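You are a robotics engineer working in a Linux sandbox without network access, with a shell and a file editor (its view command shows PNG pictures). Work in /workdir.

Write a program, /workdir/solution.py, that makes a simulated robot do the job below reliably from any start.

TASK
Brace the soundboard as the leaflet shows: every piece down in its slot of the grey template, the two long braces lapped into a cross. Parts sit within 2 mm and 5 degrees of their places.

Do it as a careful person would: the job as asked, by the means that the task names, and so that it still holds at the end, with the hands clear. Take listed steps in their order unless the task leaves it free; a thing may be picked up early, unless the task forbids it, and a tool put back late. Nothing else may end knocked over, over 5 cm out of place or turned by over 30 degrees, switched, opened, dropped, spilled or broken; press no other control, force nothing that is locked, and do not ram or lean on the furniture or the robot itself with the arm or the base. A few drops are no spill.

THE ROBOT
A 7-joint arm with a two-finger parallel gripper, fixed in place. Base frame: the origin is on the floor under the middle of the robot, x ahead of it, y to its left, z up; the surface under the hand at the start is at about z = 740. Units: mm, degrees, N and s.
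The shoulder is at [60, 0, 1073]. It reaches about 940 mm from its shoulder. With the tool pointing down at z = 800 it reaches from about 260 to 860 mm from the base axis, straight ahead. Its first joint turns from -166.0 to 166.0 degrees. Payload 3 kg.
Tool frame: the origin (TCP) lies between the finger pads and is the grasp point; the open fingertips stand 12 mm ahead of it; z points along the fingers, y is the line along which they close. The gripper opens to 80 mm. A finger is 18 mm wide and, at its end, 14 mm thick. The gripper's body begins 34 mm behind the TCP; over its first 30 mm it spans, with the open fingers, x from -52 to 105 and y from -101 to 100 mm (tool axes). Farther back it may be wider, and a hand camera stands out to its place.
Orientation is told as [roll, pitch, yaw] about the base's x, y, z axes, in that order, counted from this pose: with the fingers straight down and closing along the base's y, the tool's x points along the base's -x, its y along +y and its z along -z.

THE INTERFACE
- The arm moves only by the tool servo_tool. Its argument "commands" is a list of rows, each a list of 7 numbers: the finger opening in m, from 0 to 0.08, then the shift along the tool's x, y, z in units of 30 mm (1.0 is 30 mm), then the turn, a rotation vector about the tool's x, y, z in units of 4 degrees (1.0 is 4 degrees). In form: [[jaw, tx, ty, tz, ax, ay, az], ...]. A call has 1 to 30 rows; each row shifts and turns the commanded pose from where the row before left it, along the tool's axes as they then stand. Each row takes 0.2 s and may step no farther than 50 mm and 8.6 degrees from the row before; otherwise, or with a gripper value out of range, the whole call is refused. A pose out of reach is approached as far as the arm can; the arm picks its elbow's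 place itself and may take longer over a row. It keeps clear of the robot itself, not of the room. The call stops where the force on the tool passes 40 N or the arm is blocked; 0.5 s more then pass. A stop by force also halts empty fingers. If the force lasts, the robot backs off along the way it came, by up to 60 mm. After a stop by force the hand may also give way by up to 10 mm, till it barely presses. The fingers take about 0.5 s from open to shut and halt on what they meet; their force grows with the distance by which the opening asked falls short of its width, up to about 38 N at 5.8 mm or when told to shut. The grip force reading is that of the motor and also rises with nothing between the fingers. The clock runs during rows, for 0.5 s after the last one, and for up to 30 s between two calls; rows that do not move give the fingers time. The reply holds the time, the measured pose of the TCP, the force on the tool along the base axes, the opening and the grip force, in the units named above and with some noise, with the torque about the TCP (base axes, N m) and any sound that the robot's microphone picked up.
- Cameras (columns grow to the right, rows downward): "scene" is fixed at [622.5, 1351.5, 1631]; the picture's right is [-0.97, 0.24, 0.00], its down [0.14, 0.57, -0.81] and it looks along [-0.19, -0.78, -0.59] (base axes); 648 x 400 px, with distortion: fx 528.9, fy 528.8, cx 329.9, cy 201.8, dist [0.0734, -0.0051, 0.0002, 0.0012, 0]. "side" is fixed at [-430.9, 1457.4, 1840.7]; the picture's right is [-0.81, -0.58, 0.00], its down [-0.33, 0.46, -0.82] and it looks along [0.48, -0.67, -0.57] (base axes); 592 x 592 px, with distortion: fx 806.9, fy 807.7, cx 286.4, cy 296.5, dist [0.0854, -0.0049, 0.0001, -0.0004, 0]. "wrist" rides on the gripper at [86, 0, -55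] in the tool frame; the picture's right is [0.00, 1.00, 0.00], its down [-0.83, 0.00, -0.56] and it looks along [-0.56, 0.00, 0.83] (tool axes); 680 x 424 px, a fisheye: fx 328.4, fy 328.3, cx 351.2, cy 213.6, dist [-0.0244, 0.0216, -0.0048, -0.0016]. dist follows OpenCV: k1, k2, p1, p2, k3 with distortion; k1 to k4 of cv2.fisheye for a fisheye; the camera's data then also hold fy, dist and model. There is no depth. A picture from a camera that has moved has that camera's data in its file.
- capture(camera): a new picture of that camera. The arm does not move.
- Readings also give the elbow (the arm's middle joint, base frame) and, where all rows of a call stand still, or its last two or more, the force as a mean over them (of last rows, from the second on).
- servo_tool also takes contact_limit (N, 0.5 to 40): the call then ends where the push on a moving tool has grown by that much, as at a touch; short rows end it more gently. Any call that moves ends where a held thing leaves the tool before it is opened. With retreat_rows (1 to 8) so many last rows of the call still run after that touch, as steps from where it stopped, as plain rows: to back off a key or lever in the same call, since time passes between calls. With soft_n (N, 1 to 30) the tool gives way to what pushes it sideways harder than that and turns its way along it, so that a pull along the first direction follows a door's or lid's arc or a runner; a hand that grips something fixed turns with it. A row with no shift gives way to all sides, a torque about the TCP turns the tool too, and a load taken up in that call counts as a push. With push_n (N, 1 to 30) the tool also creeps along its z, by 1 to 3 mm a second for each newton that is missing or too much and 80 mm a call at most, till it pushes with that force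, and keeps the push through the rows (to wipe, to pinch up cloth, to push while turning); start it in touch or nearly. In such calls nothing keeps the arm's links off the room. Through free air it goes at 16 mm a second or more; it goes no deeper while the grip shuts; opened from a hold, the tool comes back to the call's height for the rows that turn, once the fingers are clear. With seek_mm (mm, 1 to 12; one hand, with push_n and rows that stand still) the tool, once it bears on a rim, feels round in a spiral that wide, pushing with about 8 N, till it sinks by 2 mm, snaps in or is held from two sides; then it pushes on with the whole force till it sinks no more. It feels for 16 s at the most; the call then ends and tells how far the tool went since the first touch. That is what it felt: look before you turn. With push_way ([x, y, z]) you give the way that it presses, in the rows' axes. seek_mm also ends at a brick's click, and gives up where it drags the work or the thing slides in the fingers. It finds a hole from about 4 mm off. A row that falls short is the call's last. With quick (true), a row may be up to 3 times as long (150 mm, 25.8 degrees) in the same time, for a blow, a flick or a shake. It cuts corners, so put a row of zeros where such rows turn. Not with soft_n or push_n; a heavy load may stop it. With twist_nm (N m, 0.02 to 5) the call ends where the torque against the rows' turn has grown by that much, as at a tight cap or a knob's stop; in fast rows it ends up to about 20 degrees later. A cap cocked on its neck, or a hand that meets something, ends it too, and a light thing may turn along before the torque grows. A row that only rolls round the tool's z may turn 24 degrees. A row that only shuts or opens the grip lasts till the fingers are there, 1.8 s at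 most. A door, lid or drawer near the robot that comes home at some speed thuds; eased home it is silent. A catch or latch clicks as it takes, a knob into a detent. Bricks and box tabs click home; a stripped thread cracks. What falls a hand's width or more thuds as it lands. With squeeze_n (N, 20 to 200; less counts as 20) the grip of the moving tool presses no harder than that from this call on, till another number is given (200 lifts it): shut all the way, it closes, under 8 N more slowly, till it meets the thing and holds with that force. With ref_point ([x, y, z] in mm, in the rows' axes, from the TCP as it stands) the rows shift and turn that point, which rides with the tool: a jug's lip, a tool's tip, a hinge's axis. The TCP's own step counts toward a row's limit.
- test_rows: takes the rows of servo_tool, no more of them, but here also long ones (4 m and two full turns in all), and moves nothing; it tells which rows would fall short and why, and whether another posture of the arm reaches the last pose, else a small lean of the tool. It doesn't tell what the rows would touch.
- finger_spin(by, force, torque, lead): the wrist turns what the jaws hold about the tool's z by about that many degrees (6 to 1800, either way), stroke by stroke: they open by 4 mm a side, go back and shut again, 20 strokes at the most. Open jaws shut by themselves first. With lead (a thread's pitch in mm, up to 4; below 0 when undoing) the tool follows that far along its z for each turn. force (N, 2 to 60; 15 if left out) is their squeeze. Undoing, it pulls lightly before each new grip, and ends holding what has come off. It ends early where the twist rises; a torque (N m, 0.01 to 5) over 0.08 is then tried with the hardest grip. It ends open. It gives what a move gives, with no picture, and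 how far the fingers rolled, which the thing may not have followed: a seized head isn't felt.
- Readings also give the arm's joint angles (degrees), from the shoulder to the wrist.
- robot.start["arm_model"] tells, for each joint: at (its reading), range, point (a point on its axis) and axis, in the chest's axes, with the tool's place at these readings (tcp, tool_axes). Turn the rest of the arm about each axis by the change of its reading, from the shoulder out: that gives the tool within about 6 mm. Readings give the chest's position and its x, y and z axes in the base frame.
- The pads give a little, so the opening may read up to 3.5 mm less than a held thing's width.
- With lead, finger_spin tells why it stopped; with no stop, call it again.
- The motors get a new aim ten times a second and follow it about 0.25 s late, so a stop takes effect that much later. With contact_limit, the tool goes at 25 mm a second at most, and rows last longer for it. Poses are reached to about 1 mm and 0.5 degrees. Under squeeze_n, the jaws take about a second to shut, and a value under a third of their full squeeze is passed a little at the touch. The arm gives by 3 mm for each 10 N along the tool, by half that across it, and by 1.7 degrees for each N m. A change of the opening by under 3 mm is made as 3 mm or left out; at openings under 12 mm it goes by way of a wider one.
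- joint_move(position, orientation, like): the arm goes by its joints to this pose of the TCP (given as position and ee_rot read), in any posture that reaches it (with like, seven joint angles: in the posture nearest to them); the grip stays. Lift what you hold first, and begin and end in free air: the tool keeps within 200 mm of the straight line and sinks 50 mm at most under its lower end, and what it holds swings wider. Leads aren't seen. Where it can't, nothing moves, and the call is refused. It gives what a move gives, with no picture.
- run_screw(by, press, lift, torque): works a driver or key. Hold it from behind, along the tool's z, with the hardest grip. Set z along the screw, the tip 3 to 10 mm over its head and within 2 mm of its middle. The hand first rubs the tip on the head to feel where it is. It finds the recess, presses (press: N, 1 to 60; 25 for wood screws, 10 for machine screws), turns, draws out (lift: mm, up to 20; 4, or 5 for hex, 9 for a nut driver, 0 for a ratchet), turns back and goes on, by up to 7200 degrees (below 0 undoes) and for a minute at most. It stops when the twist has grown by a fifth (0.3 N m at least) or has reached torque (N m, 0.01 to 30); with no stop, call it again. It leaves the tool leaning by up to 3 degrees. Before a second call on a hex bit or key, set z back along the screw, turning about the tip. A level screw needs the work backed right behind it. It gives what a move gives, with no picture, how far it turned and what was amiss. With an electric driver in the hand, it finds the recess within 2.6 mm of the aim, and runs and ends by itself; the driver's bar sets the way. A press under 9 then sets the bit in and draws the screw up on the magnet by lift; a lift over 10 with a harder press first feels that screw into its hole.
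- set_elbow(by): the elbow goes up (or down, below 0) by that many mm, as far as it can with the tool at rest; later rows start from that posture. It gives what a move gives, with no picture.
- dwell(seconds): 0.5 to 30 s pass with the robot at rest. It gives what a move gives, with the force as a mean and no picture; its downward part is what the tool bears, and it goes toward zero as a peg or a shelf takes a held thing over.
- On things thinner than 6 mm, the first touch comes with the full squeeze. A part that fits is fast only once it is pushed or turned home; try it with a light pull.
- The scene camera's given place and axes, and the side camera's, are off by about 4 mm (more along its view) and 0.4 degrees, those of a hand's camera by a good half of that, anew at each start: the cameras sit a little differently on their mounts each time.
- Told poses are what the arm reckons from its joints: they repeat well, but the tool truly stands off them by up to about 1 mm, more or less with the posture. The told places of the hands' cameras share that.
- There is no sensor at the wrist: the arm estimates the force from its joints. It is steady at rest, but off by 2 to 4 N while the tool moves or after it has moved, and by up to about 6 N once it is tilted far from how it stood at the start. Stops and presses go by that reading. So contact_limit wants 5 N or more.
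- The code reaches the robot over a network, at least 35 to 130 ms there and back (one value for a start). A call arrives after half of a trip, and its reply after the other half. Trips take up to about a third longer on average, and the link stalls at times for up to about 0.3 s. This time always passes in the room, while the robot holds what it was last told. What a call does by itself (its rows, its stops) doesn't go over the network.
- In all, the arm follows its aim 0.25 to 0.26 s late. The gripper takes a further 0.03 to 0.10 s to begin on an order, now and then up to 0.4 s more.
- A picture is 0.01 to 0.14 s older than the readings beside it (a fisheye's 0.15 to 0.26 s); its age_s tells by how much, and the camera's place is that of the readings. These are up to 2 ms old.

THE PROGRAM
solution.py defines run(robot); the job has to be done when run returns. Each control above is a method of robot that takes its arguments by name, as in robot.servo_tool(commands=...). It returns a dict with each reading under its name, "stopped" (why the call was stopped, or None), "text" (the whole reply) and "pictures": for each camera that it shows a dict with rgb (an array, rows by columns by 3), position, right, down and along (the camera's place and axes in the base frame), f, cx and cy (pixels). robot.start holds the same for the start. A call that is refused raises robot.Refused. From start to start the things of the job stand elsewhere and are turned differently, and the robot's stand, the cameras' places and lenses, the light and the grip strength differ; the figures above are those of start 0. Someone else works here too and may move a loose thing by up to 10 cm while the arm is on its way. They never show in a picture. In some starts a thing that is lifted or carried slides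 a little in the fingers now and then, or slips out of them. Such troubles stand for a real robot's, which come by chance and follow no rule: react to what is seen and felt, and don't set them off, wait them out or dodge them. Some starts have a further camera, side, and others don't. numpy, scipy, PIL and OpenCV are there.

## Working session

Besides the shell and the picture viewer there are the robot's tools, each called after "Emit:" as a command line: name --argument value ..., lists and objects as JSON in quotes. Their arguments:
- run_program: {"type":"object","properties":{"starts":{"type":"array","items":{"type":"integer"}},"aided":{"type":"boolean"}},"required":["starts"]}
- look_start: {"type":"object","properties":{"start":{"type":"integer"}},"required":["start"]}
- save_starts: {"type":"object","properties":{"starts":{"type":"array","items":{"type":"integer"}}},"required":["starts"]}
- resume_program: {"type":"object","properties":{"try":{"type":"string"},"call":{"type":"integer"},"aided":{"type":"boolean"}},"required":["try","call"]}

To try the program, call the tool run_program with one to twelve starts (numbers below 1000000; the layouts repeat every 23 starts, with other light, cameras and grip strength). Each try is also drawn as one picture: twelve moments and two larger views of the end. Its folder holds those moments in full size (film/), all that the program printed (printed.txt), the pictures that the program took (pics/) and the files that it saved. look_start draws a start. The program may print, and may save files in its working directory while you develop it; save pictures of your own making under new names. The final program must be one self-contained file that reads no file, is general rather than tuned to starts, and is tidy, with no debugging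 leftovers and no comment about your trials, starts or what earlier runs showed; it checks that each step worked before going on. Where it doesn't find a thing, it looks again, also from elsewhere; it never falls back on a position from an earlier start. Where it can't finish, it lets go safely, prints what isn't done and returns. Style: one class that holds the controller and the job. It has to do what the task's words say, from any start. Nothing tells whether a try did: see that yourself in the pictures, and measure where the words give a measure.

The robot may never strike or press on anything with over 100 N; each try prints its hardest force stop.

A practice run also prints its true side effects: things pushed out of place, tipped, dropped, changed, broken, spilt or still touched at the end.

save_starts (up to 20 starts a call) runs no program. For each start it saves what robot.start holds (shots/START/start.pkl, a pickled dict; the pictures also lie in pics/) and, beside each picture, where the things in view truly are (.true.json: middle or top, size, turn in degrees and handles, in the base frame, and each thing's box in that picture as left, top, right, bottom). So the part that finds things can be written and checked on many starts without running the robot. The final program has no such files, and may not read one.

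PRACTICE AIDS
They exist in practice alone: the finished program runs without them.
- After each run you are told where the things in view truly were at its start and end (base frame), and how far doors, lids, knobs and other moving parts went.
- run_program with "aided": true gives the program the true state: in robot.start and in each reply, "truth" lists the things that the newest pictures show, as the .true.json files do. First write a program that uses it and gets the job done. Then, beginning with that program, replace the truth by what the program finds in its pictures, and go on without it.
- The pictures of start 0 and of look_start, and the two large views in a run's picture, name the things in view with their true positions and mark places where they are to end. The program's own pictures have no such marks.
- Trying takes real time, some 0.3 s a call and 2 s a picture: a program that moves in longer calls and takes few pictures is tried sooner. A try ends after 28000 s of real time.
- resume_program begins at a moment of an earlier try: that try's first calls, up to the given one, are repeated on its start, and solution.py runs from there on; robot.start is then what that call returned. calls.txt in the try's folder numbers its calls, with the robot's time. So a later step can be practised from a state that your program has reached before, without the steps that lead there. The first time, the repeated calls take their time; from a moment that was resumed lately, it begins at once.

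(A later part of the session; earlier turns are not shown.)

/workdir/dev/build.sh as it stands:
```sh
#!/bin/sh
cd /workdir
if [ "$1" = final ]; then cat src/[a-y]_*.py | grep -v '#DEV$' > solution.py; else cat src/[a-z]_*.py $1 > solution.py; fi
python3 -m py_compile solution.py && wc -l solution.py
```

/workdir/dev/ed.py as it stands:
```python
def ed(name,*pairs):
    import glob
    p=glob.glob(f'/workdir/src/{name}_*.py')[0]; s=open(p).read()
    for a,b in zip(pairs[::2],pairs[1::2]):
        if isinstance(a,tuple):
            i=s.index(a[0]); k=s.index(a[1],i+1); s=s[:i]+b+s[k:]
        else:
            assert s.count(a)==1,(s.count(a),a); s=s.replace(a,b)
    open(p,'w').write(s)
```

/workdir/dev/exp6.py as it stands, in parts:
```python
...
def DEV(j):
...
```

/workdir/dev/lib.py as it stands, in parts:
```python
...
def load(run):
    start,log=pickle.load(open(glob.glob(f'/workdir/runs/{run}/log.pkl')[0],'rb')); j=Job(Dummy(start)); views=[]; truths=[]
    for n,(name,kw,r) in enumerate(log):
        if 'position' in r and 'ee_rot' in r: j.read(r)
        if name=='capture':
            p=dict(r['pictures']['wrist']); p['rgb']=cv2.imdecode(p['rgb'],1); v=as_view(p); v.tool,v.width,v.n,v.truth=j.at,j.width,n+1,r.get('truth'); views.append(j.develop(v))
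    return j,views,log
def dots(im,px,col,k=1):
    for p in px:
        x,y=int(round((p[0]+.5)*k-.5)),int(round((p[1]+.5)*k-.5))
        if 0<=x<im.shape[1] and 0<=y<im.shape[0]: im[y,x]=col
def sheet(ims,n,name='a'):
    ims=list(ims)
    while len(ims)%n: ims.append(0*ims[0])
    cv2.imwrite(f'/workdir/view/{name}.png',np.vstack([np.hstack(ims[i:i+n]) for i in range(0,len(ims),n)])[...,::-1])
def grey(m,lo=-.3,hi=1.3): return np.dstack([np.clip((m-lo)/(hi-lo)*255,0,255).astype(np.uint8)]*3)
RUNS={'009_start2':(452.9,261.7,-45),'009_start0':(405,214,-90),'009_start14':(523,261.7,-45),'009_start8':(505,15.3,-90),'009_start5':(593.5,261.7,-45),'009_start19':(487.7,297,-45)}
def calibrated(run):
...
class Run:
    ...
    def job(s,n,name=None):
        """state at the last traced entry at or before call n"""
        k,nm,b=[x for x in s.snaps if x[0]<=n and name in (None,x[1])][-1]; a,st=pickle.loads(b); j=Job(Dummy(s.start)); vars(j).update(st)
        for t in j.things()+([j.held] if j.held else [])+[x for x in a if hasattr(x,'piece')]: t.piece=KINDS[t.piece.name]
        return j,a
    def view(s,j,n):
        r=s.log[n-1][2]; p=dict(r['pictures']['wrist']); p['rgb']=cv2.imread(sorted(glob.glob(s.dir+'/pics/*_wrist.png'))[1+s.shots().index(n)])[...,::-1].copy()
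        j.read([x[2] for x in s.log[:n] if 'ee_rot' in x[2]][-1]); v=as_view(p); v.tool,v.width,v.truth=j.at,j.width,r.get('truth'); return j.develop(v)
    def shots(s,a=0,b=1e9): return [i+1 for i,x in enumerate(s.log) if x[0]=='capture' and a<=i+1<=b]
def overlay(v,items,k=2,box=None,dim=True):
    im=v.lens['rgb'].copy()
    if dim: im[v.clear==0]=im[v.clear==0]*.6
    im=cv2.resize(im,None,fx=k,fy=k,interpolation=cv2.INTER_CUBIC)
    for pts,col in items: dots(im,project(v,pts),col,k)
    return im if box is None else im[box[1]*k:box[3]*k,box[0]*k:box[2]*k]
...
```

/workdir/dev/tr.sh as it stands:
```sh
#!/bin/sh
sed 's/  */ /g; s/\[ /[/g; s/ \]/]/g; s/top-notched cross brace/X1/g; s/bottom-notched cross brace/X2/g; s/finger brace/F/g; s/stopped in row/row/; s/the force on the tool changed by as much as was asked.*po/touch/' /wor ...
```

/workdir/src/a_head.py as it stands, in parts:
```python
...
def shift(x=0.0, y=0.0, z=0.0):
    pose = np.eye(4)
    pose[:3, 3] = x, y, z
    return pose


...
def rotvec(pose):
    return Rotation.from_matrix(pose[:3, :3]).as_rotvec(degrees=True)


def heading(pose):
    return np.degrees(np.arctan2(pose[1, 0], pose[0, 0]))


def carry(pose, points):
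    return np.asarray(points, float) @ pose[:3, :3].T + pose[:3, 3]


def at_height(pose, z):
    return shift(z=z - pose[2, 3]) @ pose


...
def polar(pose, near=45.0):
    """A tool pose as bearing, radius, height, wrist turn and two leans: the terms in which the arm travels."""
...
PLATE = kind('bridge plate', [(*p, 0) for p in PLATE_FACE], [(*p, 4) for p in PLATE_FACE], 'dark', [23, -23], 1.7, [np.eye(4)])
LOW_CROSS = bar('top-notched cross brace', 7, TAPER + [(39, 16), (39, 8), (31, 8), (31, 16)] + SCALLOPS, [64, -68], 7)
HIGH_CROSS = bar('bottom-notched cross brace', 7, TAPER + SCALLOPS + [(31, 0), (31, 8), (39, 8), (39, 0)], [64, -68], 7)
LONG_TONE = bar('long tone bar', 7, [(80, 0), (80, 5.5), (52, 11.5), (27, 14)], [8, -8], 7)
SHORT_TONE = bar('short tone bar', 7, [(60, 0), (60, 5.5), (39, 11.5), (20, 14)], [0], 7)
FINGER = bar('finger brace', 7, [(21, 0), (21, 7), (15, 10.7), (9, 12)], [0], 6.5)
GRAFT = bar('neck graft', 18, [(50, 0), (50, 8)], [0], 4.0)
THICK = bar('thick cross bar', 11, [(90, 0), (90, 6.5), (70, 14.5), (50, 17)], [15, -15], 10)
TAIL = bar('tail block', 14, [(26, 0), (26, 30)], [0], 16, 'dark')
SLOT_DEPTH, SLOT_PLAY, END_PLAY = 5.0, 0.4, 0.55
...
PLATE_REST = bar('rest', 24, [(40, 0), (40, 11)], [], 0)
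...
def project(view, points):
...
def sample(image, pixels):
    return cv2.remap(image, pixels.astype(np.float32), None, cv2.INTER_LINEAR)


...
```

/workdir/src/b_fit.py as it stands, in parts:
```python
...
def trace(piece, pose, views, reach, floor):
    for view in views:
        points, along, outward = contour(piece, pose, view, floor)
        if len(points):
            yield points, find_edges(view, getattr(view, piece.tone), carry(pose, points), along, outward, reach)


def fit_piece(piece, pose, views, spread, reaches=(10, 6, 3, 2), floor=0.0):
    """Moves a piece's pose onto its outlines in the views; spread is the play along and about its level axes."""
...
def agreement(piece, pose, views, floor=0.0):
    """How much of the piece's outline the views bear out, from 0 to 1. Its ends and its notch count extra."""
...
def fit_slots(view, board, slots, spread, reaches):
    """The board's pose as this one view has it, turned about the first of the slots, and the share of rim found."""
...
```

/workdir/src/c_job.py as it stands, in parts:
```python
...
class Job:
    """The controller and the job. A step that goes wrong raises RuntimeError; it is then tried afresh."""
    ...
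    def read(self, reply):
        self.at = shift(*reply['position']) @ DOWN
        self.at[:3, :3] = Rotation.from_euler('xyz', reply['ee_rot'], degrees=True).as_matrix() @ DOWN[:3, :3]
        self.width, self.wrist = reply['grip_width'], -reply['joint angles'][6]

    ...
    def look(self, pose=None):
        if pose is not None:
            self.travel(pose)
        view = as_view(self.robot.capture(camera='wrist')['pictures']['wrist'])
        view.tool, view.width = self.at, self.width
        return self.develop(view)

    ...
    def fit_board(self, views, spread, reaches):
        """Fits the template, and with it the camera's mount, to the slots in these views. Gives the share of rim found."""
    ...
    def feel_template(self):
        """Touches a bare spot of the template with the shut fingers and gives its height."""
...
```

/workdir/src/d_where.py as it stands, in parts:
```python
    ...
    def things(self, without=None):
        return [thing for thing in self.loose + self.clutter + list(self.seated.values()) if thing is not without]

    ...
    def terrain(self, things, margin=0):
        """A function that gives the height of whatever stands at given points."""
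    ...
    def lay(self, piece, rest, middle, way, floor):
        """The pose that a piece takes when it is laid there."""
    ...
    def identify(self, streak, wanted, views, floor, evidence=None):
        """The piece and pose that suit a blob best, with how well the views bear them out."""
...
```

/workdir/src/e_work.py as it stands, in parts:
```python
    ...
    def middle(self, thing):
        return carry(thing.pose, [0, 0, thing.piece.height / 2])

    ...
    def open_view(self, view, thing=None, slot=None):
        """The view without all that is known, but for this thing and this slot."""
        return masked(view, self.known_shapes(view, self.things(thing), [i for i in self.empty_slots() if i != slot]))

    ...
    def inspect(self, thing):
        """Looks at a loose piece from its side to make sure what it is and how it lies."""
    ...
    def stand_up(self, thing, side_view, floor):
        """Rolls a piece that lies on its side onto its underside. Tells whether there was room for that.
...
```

```bash
cd /workdir; cat > dev/t19.py <<'E'
exec(open('dev/lib.py').read())
R=Run(sys.argv[1]); ims=[]
for n in map(int,sys.argv[2].split(',')):
    j,a=R.job(n-1,'inspect'); th=a[0]; th=min(j.loose,key=lambda t:norm(t.pose-th.pose)); v=j.open_view(R.view(j,n),th); pc=th.piece
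    f=j.identify((j.middle(th)[:2],th.pose[:2,0]/norm(th.pose[:2,0]),pc.length),[pc],[v],j.terrain(j.seated.values())); P=f.pose
    Q=fit_piece(pc,P,[v],[3,3,3,.1,.1,2],(4,3,2)); print(n,pc.name,'%.2f'%f.score,'free z',(inv(P)@Q)[:3,3],'%.2f'%agreement(pc,Q,[v]))
    im=overlay(v,[(carry(P,pc.points),(0,255,0))],3); im2=cv2.resize(grey(getattr(v,pc.tone)),None,fx=3,fy=3,interpolation=cv2.INTER_CUBIC)
    for p,e in trace(pc,P,[v],3,0):
        for q in (im,im2): dots(q,e.pixels,(255,0,0),3); dots(q,e.pixels+.3,(255,0,0),3)
    x,y=(project(v,carry(P,(0,0,6)))*3).astype(int); y=max(y,100)
    ims+=[q[y-100:y+100,x-370:x+370] for q in (im,im2)]
sheet(ims,2)
E
python3 dev/t19.py 014 34,53,61,75,82
```

```text
34 finger brace 0.65 free z [ 0.22 -2.33  2.9 ] 0.92
53 finger brace 0.95 free z [-0.01 -0.3  -0.35] 0.95
61 short tone bar 0.68 free z [ 0.52 -1.91  2.09] 0.87
75 thick cross bar 0.69 free z [ 1.19 -1.66  1.85] 0.95
82 top-notched cross brace 0.60 free z [-0.39 -1.49  1.89] 0.88
```

View /workdir/view/a.png

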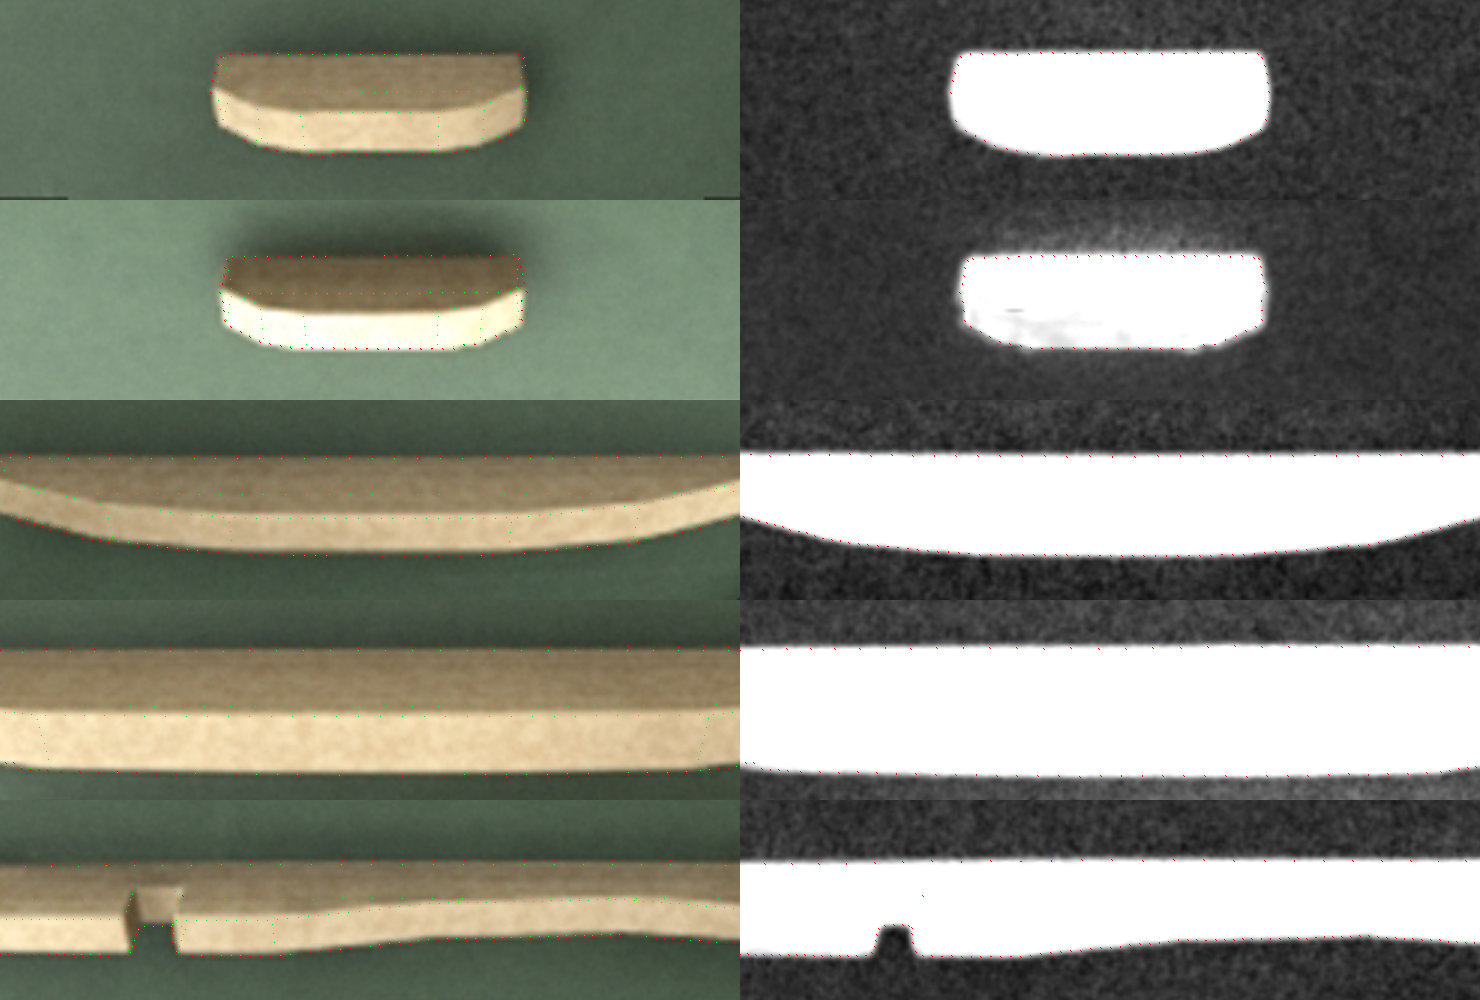

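```bash
cd /workdir; cat > dev/t20.py <<'E'
exec(open('dev/lib.py').read())
R=Run(sys.argv[1]); j0,_=R.job(40,'feel_template'); j,_=R.job(40,'inspect')
for q in (j0,j): print('board',q.board[:3,3],heading(q.board),'mount',q.mount[:3,3],rotvec(q.mount))
j.seated={}
for n in R.shots(2,int(sys.argv[2])):
    v=R.view(j,n); p=R.log[n-1][2]['pictures']['wrist']
    b,s=fit_slots(v,j.board,list(range(14)),[3,3,3,.01,.01,.5],(8,5,3,2)); d=inv(j.board)@b
    print(n,'h%.0f'%(v.pose[2,3]-760),'wr%.0f'%polar(v.tool)[3],'age',p.get('age_s'),d[:3,3],'%.2f %.2f'%(heading(d),s),'cam',(inv(v.tool)@v.told)[:3,3])
E
python3 dev/t20.py 014 28; python3 dev/t20.py 012 28 | head -2
```

```text
board [404.8  213.81 764.35] -90.36751445063072 mount [ 4.36  1.43 -8.02] [-0.42 -0.75 -0.09]
board [404.8  213.81 760.1 ] -90.36751445063072 mount [ 4.36 -0.97 -4.51] [-0.42 -0.75 -0.09]
3 h308 wr0 age 0.195 [ 0.11 -0.01 -0.33] 0.03 0.79 cam [ 85.84  -0.25 -54.45]
5 h357 wr0 age 0.196 [-0.87  0.49 -1.92] 0.00 0.73 cam [ 85.69  -0.39 -54.2 ]
7 h358 wr-0 age 0.188 [-0.63 -0.09 -0.74] 0.16 0.77 cam [ 85.69  -0.09 -54.25]
9 h358 wr0 age 0.203 [-0.15  0.06 -0.32] 0.06 0.80 cam [ 85.73  -0.04 -54.45]
11 h357 wr0 age 0.191 [ 0.41 -0.57  0.36] -0.03 0.76 cam [ 85.73  -0.07 -54.25]
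13 h358 wr0 age 0.184 [0. 0. 0.] 0.00 0.00 cam [ 85.75  -0.03 -54.3 ]
15 h358 wr0 age 0.198 [ 0.04  0.06 -0.18] -0.01 0.94 cam [ 85.73   0.03 -54.05]
17 h358 wr0 age 0.206 [-1.04  0.2  -1.52] -0.02 0.76 cam [ 85.99  -0.1  -54.4 ]
19 h358 wr-0 age 0.209 [-0.33  2.63 -1.65] -0.01 0.66 cam [ 85.52  -0.34 -54.2 ]
21 h358 wr0 age 0.179 [0. 0. 0.] 0.00 0.00 cam [ 85.55   0.01 -54.25]
23 h147 wr-40 age 0.201 [ 0.12 -0.09  0.93] -0.01 0.83 cam [ 85.51  -0.15 -54.3 ]
25 h147 wr57 age 0.195 [0.67 0.04 0.96] -0.04 0.71 cam [ 85.91  -0.01 -54.25]
27 h148 wr150 age 0.179 [-0.07 -0.05 -0.17] -0.03 0.62 cam [ 85.59   0.35 -54.2 ]
board [505.05  15.27 751.54] -89.95370191437506 mount [ 3.48 -5.55  8.86] [-0.14  0.58  0.14]
board [505.05  15.27 760.5 ] -89.95370191437506 mount [ 3.47 -0.53  1.43] [-0.14  0.58  0.14]
```

```bash
cd /workdir; cat > dev/t21.py <<'E'
exec(open('dev/lib.py').read())
items=[]
for run in RUNS:
    j,V,T=calibrated(run); items.append((run,j,V[1]))
for run in sys.argv[1:]:
    R=Run(run); j,_=R.job(40,'inspect'); items.append((run,j,R.view(j,3)))
ims=[]
for run,j,v in items:
    print(run,j.mount[:3,3],rotvec(j.mount),'%.2f'%heading(j.board),j.board[:2,3],'f %.1f'%v.lens['f'])
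    row=[]
    for s in (-1,1):
        y,x=np.meshgrid(np.arange(-12,13,.125)+s*46,np.arange(18,-18,-.125)); g=carry(v.tool,np.dstack([x,y,0*x+12]))
        im=cv2.remap(v.lens['rgb'],project(v,g).astype(np.float32),None,cv2.INTER_CUBIC); im=(255*(im/255)**.6).astype(np.uint8)
        for yy in (s*40,s*54): im[::3,int((yy-s*46+12)*8)]=(255,0,0)
        for xx in (-9,9): im[int((18-xx)*8),::3]=(255,0,0)
        row.append(im)
    ims.append(np.hstack(row))
sheet(ims,4)
E
python3 dev/t21.py 012 014 2>&1 | grep -v -i warn
```

```text
009_start2 [1.97 0.02 5.19] [ 0.04  0.22 -0.02] -45.05 [452.83 261.58] f 328.4
009_start0 [ 4.39 -1.33 -4.23] [-0.45 -0.72 -0.09] -90.37 [404.7  213.93] f 328.4
009_start14 [-1.49 -0.74  2.64] [ 0.01  0.12 -0.13] -44.95 [522.8  261.49] f 328.4
009_start8 [ 4.03 -0.25  1.87] [0.01 0.44 0.15] -90.09 [504.85  15.24] f 328.4
009_start5 [ 0.95  0.46 -0.49] [-0.25 -0.19  0.39] -45.12 [593.49 261.64] f 328.4
009_start19 [1.32 1.53 3.26] [-0.02  0.07  0.04] -45.05 [487.65 296.89] f 328.4
012 [ 3.47 -0.53  1.43] [-0.14  0.58  0.14] -89.95 [505.05  15.27] f 328.4
014 [ 4.36 -0.97 -4.51] [-0.42 -0.75 -0.09] -90.37 [404.8  213.81] f 328.4
```

View /workdir/view/a.png

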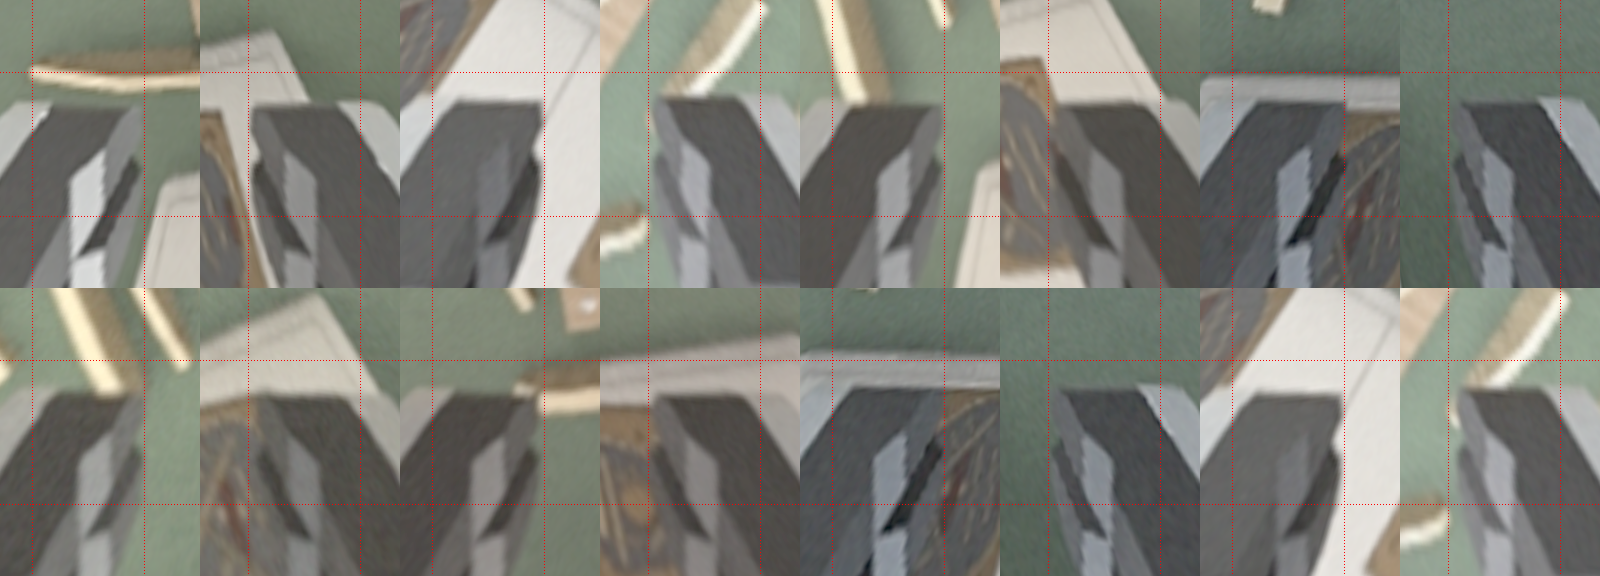

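```bash
cd /workdir/dev; python3 - <<'E'
from ed import ed
ed('d',"if score < 0.3:","if score < 0.24:",
"""        best = SimpleNamespace(score=0.0)
""","""        best = SimpleNamespace(score=0.0)
        close = views and norm(views[0].pose[:3, 3] - np.r_[middle, self.table]) < 200
        reaches = (18, 12, 7, 4, 2) if close else (7, 4, 2)
""",
"""                    pose = self.lay(piece, rest, centre, way, floor)
                    level = abs(pose[2, 0]) < 0.005
                    pose = fit_piece(piece, pose, views, [9, 9, 0.03, 0.1, 0.02, 6] if level else [9, 9, 3, 5, 3, 6], (7, 4, 2))
""","""                    laid = self.lay(piece, rest, centre, way, floor)
                    level = abs(laid[2, 0]) < 0.005
                    pose = fit_piece(piece, laid, views, [9, 9, 0.3, 0.03, 0.03, 6] if level else [9, 9, 3, 5, 3, 6], reaches)
""",
"best = SimpleNamespace(piece=piece, pose=pose, score=score)","best = SimpleNamespace(piece=piece, pose=pose, score=score, level=laid[2, 3] if level else None)")
ed('c',"shift(x, y, 95)","shift(x, y, 75)",
"        rise = shift(z=self.feel_template()","        self.fit_board(close, [1e-3, 1e-3, 3] + [1e-3] * 7, (3, 2, 2))\n        rise = shift(z=self.feel_template()")
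ed('e',"thing.piece, thing.pose = found.piece, found.pose","vars(thing).update(vars(found))",
"""        level = abs(thing.pose[2, :3]).max() > 0.99995
        pose = fit_piece(piece, thing.pose, [view, side_view], [3, 3, 0.03, 0.1, 0.02, 2] if level else [3, 3, 3, 3, 3, 2])
        pose = fit_piece(piece, pose, [view], [0.5, 1, 0.02, 0.05, 0.02, 0.5], (4, 2, 2))
""","""        pose = fit_piece(piece, thing.pose, [view, side_view], [3, 3, 0.3, 0.03, 0.03, 2] if thing.level else [3, 3, 3, 3, 3, 2])
        pose = fit_piece(piece, pose, [view], [0.5, 1, 0.05, 0.02, 0.02, 0.5], (4, 2, 2))
""",
"heading(inv(thing.pose) @ pose), agreement(piece, pose, [view]))  #DEV","heading(inv(thing.pose) @ pose), agreement(piece, pose, [view]), 'dz', thing.level and pose[2, 3] - thing.level)  #DEV",
"""        thing.pose = pose
        return pose @ inv(grip)""","""        thing.pose = at_height(pose, 0.3 * pose[2, 3] + 0.7 * thing.level) if thing.level else pose
        return thing.pose @ inv(grip)""",
"if height < bottom + 0.3 * (SLOT_DEPTH - bottom):","if height < bottom + 0.42 * (SLOT_DEPTH - bottom):")
E
cd ..; dev/build.sh dev/exp6.py
```

```text
1407 solution.py
```

Emit:
run_program --starts '[0]' --aided true

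```text
start 0: the program ran to its end; ended at 36 s after 21 calls; force stops 0; side effects: none; picture: runs/015_start0/film.png
truly, at the start (base frame, mm): top-notched cross brace middle [398.0, 506.0, 748.0], turned -2.0 degrees; bottom-notched cross brace middle [424.0, -21.0, 748.0], turned -2.0 degrees; thick cross bar middle [503.0, -60.0, 748.0], turned 1.0 degrees; long tone bar middle [413.0, 570.0, 747.0], turned 6.0 degrees; short tone bar middle [259.0, 585.0, 747.0], turned -53.0 degrees; finger brace middle [356.0, 607.0, 746.0], turned -177.0 degrees; finger brace middle [598.0, 509.0, 746.0], turned -43.0 degrees; finger brace middle [319.0, 719.0, 746.0], turned -143.0 degrees; finger brace middle [401.0, -245.0, 746.0], turned 103.0 degrees; finger brace middle [496.0, -285.0, 746.0], turned -173.0 degrees; finger brace middle [500.0, -228.0, 746.0], turned 120.0 degrees; flat neck graft middle [308.0, -133.0, 744.0], turned -151.0 degrees; tail block middle [482.0, 654.0, 755.0], turned -92.0 degrees; dark bridge plate middle [505.0, -145.0, 753.0], turned -110.0 degrees
truly, at the end (base frame, mm): top-notched cross brace middle [398.0, 506.0, 748.0], turned -2.0 degrees; bottom-notched cross brace middle [424.0, -21.0, 748.0], turned -2.0 degrees; thick cross bar middle [503.0, -60.0, 748.0], turned 1.0 degrees; long tone bar middle [413.0, 570.0, 747.0], turned 6.0 degrees; short tone bar middle [259.0, 585.0, 747.0], turned -53.0 degrees; finger brace middle [356.0, 607.0, 746.0], turned -177.0 degrees; finger brace middle [598.0, 509.0, 746.0], turned -43.0 degrees; finger brace middle [319.0, 719.0, 746.0], turned -143.0 degrees; finger brace middle [401.0, -245.0, 746.0], turned 103.0 degrees; finger brace middle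 [496.0, -285.0, 746.0], turned -173.0 degrees; finger brace middle [500.0, -228.0, 746.0], turned 120.0 degrees; flat neck graft middle [308.0, -133.0, 744.0], turned -151.0 degrees; tail block middle [482.0, 654.0, 755.0], turned -92.0 degrees; dark bridge plate middle [505.0, -145.0, 753.0], turned -110.0 degrees; wooden rest middle [505.0, -145.0, 745.0], turned -20.0 degrees; paint brush middle [810.0, -230.0, 748.0], turned 70.0 degrees
Traceback (most recent call last):
  File "solution.py", line 1381, in run
    try: DEV(j) if 'DEV' in globals() else j.run()
         ~~~^^^
  File "solution.py", line 1398, in DEV
    j.get_bearings()
    ~~~~~~~~~~~~~~^^
  File "solution.py", line 1368, in g
    try: r = f(self, *a)
             ~^^^^^^^^^^
  File "solution.py", line 787, in get_bearings
    self.find_leaflet(views)
    ~~~~~~~~~~~~~~~~~^^^^^^^
  File "solution.py", line 880, in find_leaflet
    raise RuntimeError('the leaflet was not found')
RuntimeError: the leaflet was not found

calls 21 cpu 5 seated 0
```

```bash
cd /workdir; dev/tr.sh 015 | grep -E 'rolled|stop|along|side|leaflet'
```

```text
21 leaflet 0.0 [-344.46 -535.52] 0.0
21 get_bearings TROUBLE the leaflet was not found
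```

```bash
cd /workdir/dev; python3 - <<'E'
from ed import ed
ed('d',"mat[self.terrain([])(grid) > self.table] = 0.5","mat[self.terrain([])(grid) > self.table + 1] = 0.5")
E
cd ..; grep -n "self.table\b" src/*.py | grep -E "[<>]" | cut -c1-170; dev/build.sh dev/exp6.py
```

```text
src/d_where.py:62:        mat[self.terrain([])(grid) > self.table + 1] = 0.5
src/d_where.py:108:        close = views and norm(views[0].pose[:3, 3] - np.r_[middle, self.table]) < 200
src/d_where.py:148:                    if thing.piece is PLATE and abs(thing.pose[2, 3] - self.table - PLATE_REST.height) < 2 and not self.clutter:
src/e_work.py:32:                return min(suitable, key=lambda thing: norm((thing.pose - slot)[:2, 3]) + 2000 * (self.middle(thing)[2] < self.table + 14))
src/e_work.py:144:            if self.bare(points) and floor(points).max() < self.table + 1 and in_reach(tool) and strain(tool) < 15:
src/e_work.py:146:                if clearance(tool, body, floor) > lowest - self.table - 0.5 and self.usual_grasp(index, pose, floor, walls):
1407 solution.py
```

Emit:
run_program --starts '[0]' --aided true

```text
start 0: the program ran to its end; ended at 441 s after 195 calls; force stops 1, the hardest at 40 N; side effects: none; picture: runs/016_start0/film.png
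truly, at the start (base frame, mm): top-notched cross brace middle [398.0, 506.0, 748.0], turned -2.0 degrees; bottom-notched cross brace middle [424.0, -21.0, 748.0], turned -2.0 degrees; thick cross bar middle [503.0, -60.0, 748.0], turned 1.0 degrees; long tone bar middle [413.0, 570.0, 747.0], turned 6.0 degrees; short tone bar middle [259.0, 585.0, 747.0], turned -53.0 degrees; finger brace middle [356.0, 607.0, 746.0], turned -177.0 degrees; finger brace middle [598.0, 509.0, 746.0], turned -43.0 degrees; finger brace middle [319.0, 719.0, 746.0], turned -143.0 degrees; finger brace middle [401.0, -245.0, 746.0], turned 103.0 degrees; finger brace middle [496.0, -285.0, 746.0], turned -173.0 degrees; finger brace middle [500.0, -228.0, 746.0], turned 120.0 degrees; flat neck graft middle [308.0, -133.0, 744.0], turned -151.0 degrees; tail block middle [482.0, 654.0, 755.0], turned -92.0 degrees; dark bridge plate middle [505.0, -145.0, 753.0], turned -110.0 degrees
truly, at the end (base frame, mm): top-notched cross brace middle [398.0, 507.0, 748.0], turned -1.0 degrees; bottom-notched cross brace middle [424.0, -21.0, 748.0], turned -2.0 degrees; thick cross bar middle [503.0, -60.0, 748.0], turned 1.0 degrees; long tone bar middle [413.0, 570.0, 747.0], turned 6.0 degrees; short tone bar middle [262.0, 587.0, 743.0], turned -53.0 degrees; finger brace middle [356.0, 607.0, 746.0], turned -177.0 degrees; finger brace middle [598.0, 509.0, 746.0], turned -43.0 degrees; finger brace middle [325.0, 711.0, 743.0], turned -142.0 degrees; finger brace middle [399.0, -245.0, 743.0], turned 103.0 degrees; finger brace middle [496.0, -285.0, 743.0], turned -173.0 degrees; finger brace middle [500.0, -228.0, 746.0], turned 120.0 degrees; flat neck graft middle [308.0,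 -133.0, 744.0], turned -151.0 degrees; tail block middle [467.0, 654.0, 747.0], turned -90.0 degrees; dark bridge plate middle [505.0, -145.0, 753.0], turned -110.0 degrees
finger brace the finger brace was not where it had been seen
finger brace the finger brace was not where it had been seen
finger brace the finger brace was not where it had been seen
short tone bar 1.8 1.4 try 0 up [0. 1. 0.]
short tone bar the short tone bar was not where it had been seen
tail block 1.8 1.4 try 0 up [-0.  1. -0.]
tail block the tail block was not where it had been seen
top-notched cross brace 1.8 1.4 try 0 up [0. 1. 0.]
top-notched cross brace 1.8 1.4 try 1 up [0. 1. 0.]
top-notched cross brace 1.8 1.4 try 2 up [ 0. -0.  1.]
calls 195 cpu 19 seated 0
```

```bash
cd /workdir; dev/tr.sh 016 | grep -E 'rolled|stop|along|side|leaflet'
```

```text
21 leaflet 0.49 [660.61 174.54] -90.0
30 stop: row 23: the force on the tool passed its limit at 40 N (the readings are from a z=772.1 w=0.0 [0.5, -1.3, 1.0]
32 leaflet 0.47 [664.92 173.7] -90.0
34 side F(319.6 718.2 740.3 36.8)0.63
36 along [1.31 -0.03 0.15] -0.13 0.71 dz 0.33
44 side 0
55 side F(400.1 -244.9 740.0 103.2)0.87
57 along [-0. 0.1 0.06] -0.28 0.6 dz -0.01
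65 side F(395.7 -246.5 740.1 103.8)0.47
75 side F(494.7 -285.3 740.3 6.3)0.59
77 along [1.59 0.04 0.65] 0.1 0.92 dz 0.83
85 side F(495.3 -286.4 740.2 6.6)0.46
96 side short tone bar(260.5 583.6 740.4 127.1)0.89
98 along [0.47 -0.05 0.13] -0.37 0.83 dz 0.41
106 side short tone bar(258.0 582.2 743.8 126.5)0.81
108 along [-0.77 0.61 -0.74] -0.0 0.52 dz 0.81
115 rolled [0.56 7.89 2.64] 27.1 [-0.2, 0.2, 1.4]
118 side short tone bar(249.6 576.4 740.1 126.6)0.16
128 side tail block(481.1 652.6 739.4 86.9)0.83
130 along [1.14 -0.29 -0.03] 1.5 0.89 dz -0.69
141 side tail block(459.1 653.6 746.8 88.9)0.76
143 along [0.35 0.4 -1.78] -0.0 0.79 dz 0.11
150 rolled [-0.6 12.8 6.02] 49.6 [0.2, 0.4, -0.1]
153 side tail block(461.1 653.3 739.9 90.2)0.39
163 side X1(399.4 505.0 740.7 -1.7)0.75
165 along [0.12 -0.03 0.11] -0.07 0.77 dz 0.69
174 side X1(399.1 505.5 744.0 -1.5)0.75
176 along [-0.15 0.01 0.12] 0.01 0.6 dz 0.45
181 rolled [-0.57 7.87 4.61] 29.2 [1.0, -0.2, 0.1]
184 side X1(399.5 506.2 744.0 -1.5)0.73
186 along [0.17 0.06 0.06] -0.0 0.6 dz 0.41
192 rolled [-0.69 6.62 3.38] 28.6 [0.4, 0.1, 0.2]
195 side X1(399.7 506.1 740.6 -1.5)0.81
```

```bash
cd /workdir; sed -n '30,31p' runs/016*/calls.txt | cut -c1-400; python3 - <<'E'
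exec(open('/workdir/dev/lib.py').read())
R=Run('016'); print(R.log[29][2]['stopped']); print(len(R.log[29][1]['commands']),R.log[29][1].get('contact_limit'),np.round(np.array(R.log[29][1]['commands'])[:6,3]*30,2), R.log[28][2]['position'],R.log[28][2]['force'],R.log[29][2]['clock']-R.log[28][2]['clock'])
E
cd dev; python3 - <<'E'
from ed import ed
ed('d',"        self.bare = lambda points: sample(bare, (points[None, :, :2] - low) / step).all()\n","        self.bare = SimpleNamespace(cells=bare, low=low, step=step)\n",
"    def terrain(self","""    def is_bare(self, points):
        return sample(self.bare.cells, (points[None, :, :2] - self.bare.low) / self.bare.step).all()

    def terrain(self""")
ed('e',"self.bare(place[None])","self.is_bare(place[None])","self.bare(points)","self.is_bare(points)")
ed('z',"not in ('robot', 'bare')","!= 'robot'","def run(robot):",'''def restore(j, run, n, name=None):
    import glob
    KINDS = {k.name: k for k in (PLATE, LOW_CROSS, HIGH_CROSS, LONG_TONE, SHORT_TONE, FINGER, GRAFT, THICK, TAIL, PLATE_REST)}
    snaps = pickle.load(open(glob.glob(f'/workdir/runs/{run}*/log.pkl')[0], 'rb'))[2]
    k, nm, b = [x for x in snaps if x[0] <= n and name in (None, x[1])][-1]; a, st = pickle.loads(b); vars(j).update(st)
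    for t in j.things() + ([j.held] if j.held else []) + [x for x in a if hasattr(x, 'piece')]: t.piece = KINDS[t.piece.name]
    return a
def run(robot):''')
E
cd ..; cat > dev/exp7.py <<'E'

def DEV(j):
    thing,=restore(j,'016',139,'inspect'); v=j.inspect(thing); floor=j.terrain(j.things(thing),1)
    send=j.send
    def slow(poses,**o):
        if len(poses)!=22: return send(poses,**o)
        for a,b in ((0,1),(1,6),(6,9),(9,12),(12,15),(15,18),(18,22)):
            send(poses[a:b]+[poses[b-1]]); j.look(); print(b,j.at[:3,3],REC.log[-2][2]['force'])
    j.send=slow; j.stand_up(thing,v,floor); j.look()
E
dev/build.sh dev/exp7.py
```

```text
30 63.9 s servo_tool
31 65.1 s servo_tool
stopped in row 23: the force on the tool passed its limit at 40 N (the readings are from after the stop); the commanded pose is now the measured one
30 6 [0.26 0.52 0.78 0.78 0.78 0.78] [405.4, 245.3, 787.9] [0.4, -1.1, 0.6] 5.100000000000001
1403 solution.py
```

Emit:
resume_program --try "016_start0" --call 139 --aided true

```text
start 0: the program ran to its end; ended at 320 s after 2 calls; force stops 1, the hardest at 40 N; side effects: none; picture: runs/017_start0/film.png
truly, at the start (base frame, mm): top-notched cross brace middle [398.0, 506.0, 748.0], turned -2.0 degrees; bottom-notched cross brace middle [424.0, -21.0, 748.0], turned -2.0 degrees; thick cross bar middle [503.0, -60.0, 748.0], turned 1.0 degrees; long tone bar middle [413.0, 570.0, 747.0], turned 6.0 degrees; short tone bar middle [259.0, 585.0, 747.0], turned -53.0 degrees; finger brace middle [356.0, 607.0, 746.0], turned -177.0 degrees; finger brace middle [598.0, 509.0, 746.0], turned -43.0 degrees; finger brace middle [319.0, 719.0, 746.0], turned -143.0 degrees; finger brace middle [401.0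, -245.0, 746.0], turned 103.0 degrees; finger brace middle [496.0, -285.0, 746.0], turned -173.0 degrees; finger brace middle [500.0, -228.0, 746.0], turned 120.0 degrees; flat neck graft middle [308.0, -133.0, 744.0], turned -151.0 degrees; tail block middle [482.0, 654.0, 755.0], turned -92.0 degrees; dark bridge plate middle [505.0, -145.0, 753.0], turned -110.0 degrees
truly, at the end (base frame, mm): top-notched cross brace middle [398.0, 506.0, 748.0], turned -2.0 degrees; bottom-notched cross brace middle [424.0, -21.0, 748.0], turned -2.0 degrees; thick cross bar middle [503.0, -60.0, 748.0], turned 1.0 degrees; long tone bar middle [413.0, 570.0, 747.0], turned 6.0 degrees; short tone bar middle [262.0, 587.0, 743.0], turned -53.0 degrees; finger brace middle [356.0, 607.0, 746.0], turned -177.0 degrees; finger brace middle [598.0, 509.0, 746.0], turned -43.0 degrees; finger brace middle [325.0, 711.0, 743.0], turned -142.0 degrees; finger brace middle [399.0, -245.0, 743.0], turned 103.0 degrees; finger brace middle [496.0, -285.0, 743.0], turned -173.0 degrees; finger brace middle [500.0, -228.0, 746.0], turned 120.0 degrees; flat neck graft middle [308.0, -133.0, 744.0], turned -151.0 degrees; tail block middle [472.0, 654.0, 747.0], turned -91.0 degrees; dark bridge plate middle [505.0, -145.0, 753.0], turned -110.0 degrees; ruler middle [810.0, 680.0, 741.0], turned -78.0 degrees
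Traceback (most recent call last):
  File "solution.py", line 1391, in run
    try: DEV(j) if 'DEV' in globals() else j.run()
         ~~~^^^
  File "solution.py", line 1403, in DEV
    j.send=slow; j.stand_up(thing,v,floor); j.look()
                 ~~~~~~~~~~^^^^^^^^^^^^^^^
  File "solution.py", line 1370, in g
    SNAPS.append((len(REC.log), name, pickle.dumps(([x for x in a if not hasattr(x, 'rgb') and not callable(x)] if name != 'find_pieces' else list(a[1:]), {k: v for k, v in vars(self).items() if k != 'robot'}))))
                                      ~~~~~~~~~~~~^^^^^^^^^^^^^^^^^^^^^^^^^^^^^^^^^^^^^^^^^^^^^^^^^^^^^^^^^^^^^^^^^^^^^^^^^^^^^^^^^^^^^^^^^^^^^^^^^^^^^^^^^^^^^^^^^^^^^^^^^^^^^^^^^^^^^^^^^^^^^^^^^^^^^^^^^^^^^^^^
AttributeError: Can't get local object 'DEV.<locals>.slow'

calls 2 cpu 0 seated 0
```

```bash
cd /workdir; cat > dev/exp7.py <<'E'

def DEV(j):
    thing,=restore(j,'016',139,'inspect'); v=j.inspect(thing); floor=j.terrain(j.things(thing),1)
    send=Job.send
    def slow(s,poses,**o):
        if len(poses)!=22: return send(s,poses,**o)
        for a,b in ((0,1),(1,6),(6,9),(9,12),(12,15),(15,18),(18,22)):
            send(s,poses[a:b]+[poses[b-1]]); j.look(); print(b,j.at[:3,3],REC.log[-2][2]['force'])
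    Job.send=slow; j.stand_up(thing,v,floor); j.look()
E
dev/build.sh dev/exp7.py
```

```text
1403 solution.py
```

Emit:
resume_program --try "016_start0" --call 139 --aided true

```text
start 0: the program ran to its end; ended at 342 s after 22 calls; force stops 0; side effects: none; picture: runs/018_start0/film.png
truly, at the start (base frame, mm): top-notched cross brace middle [398.0, 506.0, 748.0], turned -2.0 degrees; bottom-notched cross brace middle [424.0, -21.0, 748.0], turned -2.0 degrees; thick cross bar middle [503.0, -60.0, 748.0], turned 1.0 degrees; long tone bar middle [413.0, 570.0, 747.0], turned 6.0 degrees; short tone bar middle [259.0, 585.0, 747.0], turned -53.0 degrees; finger brace middle [356.0, 607.0, 746.0], turned -177.0 degrees; finger brace middle [598.0, 509.0, 746.0], turned -43.0 degrees; finger brace middle [319.0, 719.0, 746.0], turned -143.0 degrees; finger brace middle [401.0, -245.0, 746.0], turned 103.0 degrees; finger brace middle [496.0, -285.0, 746.0], turned -173.0 degrees; finger brace middle [500.0, -228.0, 746.0], turned 120.0 degrees; flat neck graft middle [308.0, -133.0, 744.0], turned -151.0 degrees; tail block middle [482.0, 654.0, 755.0], turned -92.0 degrees; dark bridge plate middle [505.0, -145.0, 753.0], turned -110.0 degrees
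truly, at the end (base frame, mm): top-notched cross brace middle [398.0, 506.0, 748.0], turned -2.0 degrees; bottom-notched cross brace middle [424.0, -21.0, 748.0], turned -2.0 degrees; thick cross bar middle [503.0, -60.0, 748.0], turned 1.0 degrees; long tone bar middle [413.0, 570.0, 747.0], turned 6.0 degrees; short tone bar middle [262.0, 587.0, 743.0], turned -53.0 degrees; finger brace middle [356.0, 607.0, 746.0], turned -177.0 degrees; finger brace middle [598.0, 509.0, 746.0], turned -43.0 degrees; finger brace middle [325.0, 711.0, 743.0], turned -142.0 degrees; finger brace middle [399.0, -245.0, 743.0], turned 103.0 degrees; finger brace middle [496.0, -285.0, 743.0], turned -173.0 degrees; finger brace middle [500.0, -228.0, 746.0], turned 120.0 degrees; flat neck graft middle [308.0, -133.0, 744.0], turned -151.0 degrees; tail block middle [464.0, 655.0, 747.0], turned -91.0 degrees; dark bridge plate middle [505.0, -145.0, 753.0], turned -110.0 degrees; ruler middle [810.0, 680.0, 741.0], turned -78.0 degrees
1 [483.5 651.9 767.9] [-0.2, -0.5, 0.9]
6 [483.7 652.4 766.2] [0.1, -1.4, 3.8]
9 [479.9 652.3 765.8] [0.1, -1.2, 2.6]
12 [476.1 652.4 764.2] [-1.5, -1.0, 2.7]
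15 [473.1 652.3 762.1] [0.3, -0.2, 1.2]
18 [470.2 652.4 760.2] [-0.3, -0.2, 0.5]
22 [468.1 652.8 755.6] [0.2, -0.7, 0.6]
Traceback (most recent call last):
  File "solution.py", line 1391, in run
    try: DEV(j) if 'DEV' in globals() else j.run()
         ~~~^^^
  File "solution.py", line 1403, in DEV
    Job.send=slow; j.stand_up(thing,v,floor); j.look()
                   ~~~~~~~~~~^^^^^^^^^^^^^^^
  File "solution.py", line 1371, in g
    try: r = f(self, *a)
             ~^^^^^^^^^^
  File "solution.py", line 1196, in stand_up
    note('   rolled', carry(inv(edge) @ self.at, (0, 0, 12)), jaw, REC.log[-1][2]['force'])  #DEV
                                                                   ~~~~~~~~~~~~~~^^^^^^^^^
KeyError: 'force'

calls 22 cpu 1 seated 0
```

```bash
cd /workdir; cat > dev/crop.py <<'E'
exec(open('dev/lib.py').read())
fs=sorted(glob.glob(f'runs/{sys.argv[1]}*/pics/*_wrist.png'))[-int(sys.argv[2]):]; x0,x1,y0,y1,k,n=map(int,sys.argv[3].split(','))
sheet([(255*(cv2.resize(cv2.imread(f)[y0:y1,x0:x1,::-1],None,fx=k,fy=k,interpolation=cv2.INTER_CUBIC)/255)**.7).astype(np.uint8) for f in fs],n)
E
python3 dev/crop.py 018 8 240,440,270,424,2,4
```

```text
(no output)
```

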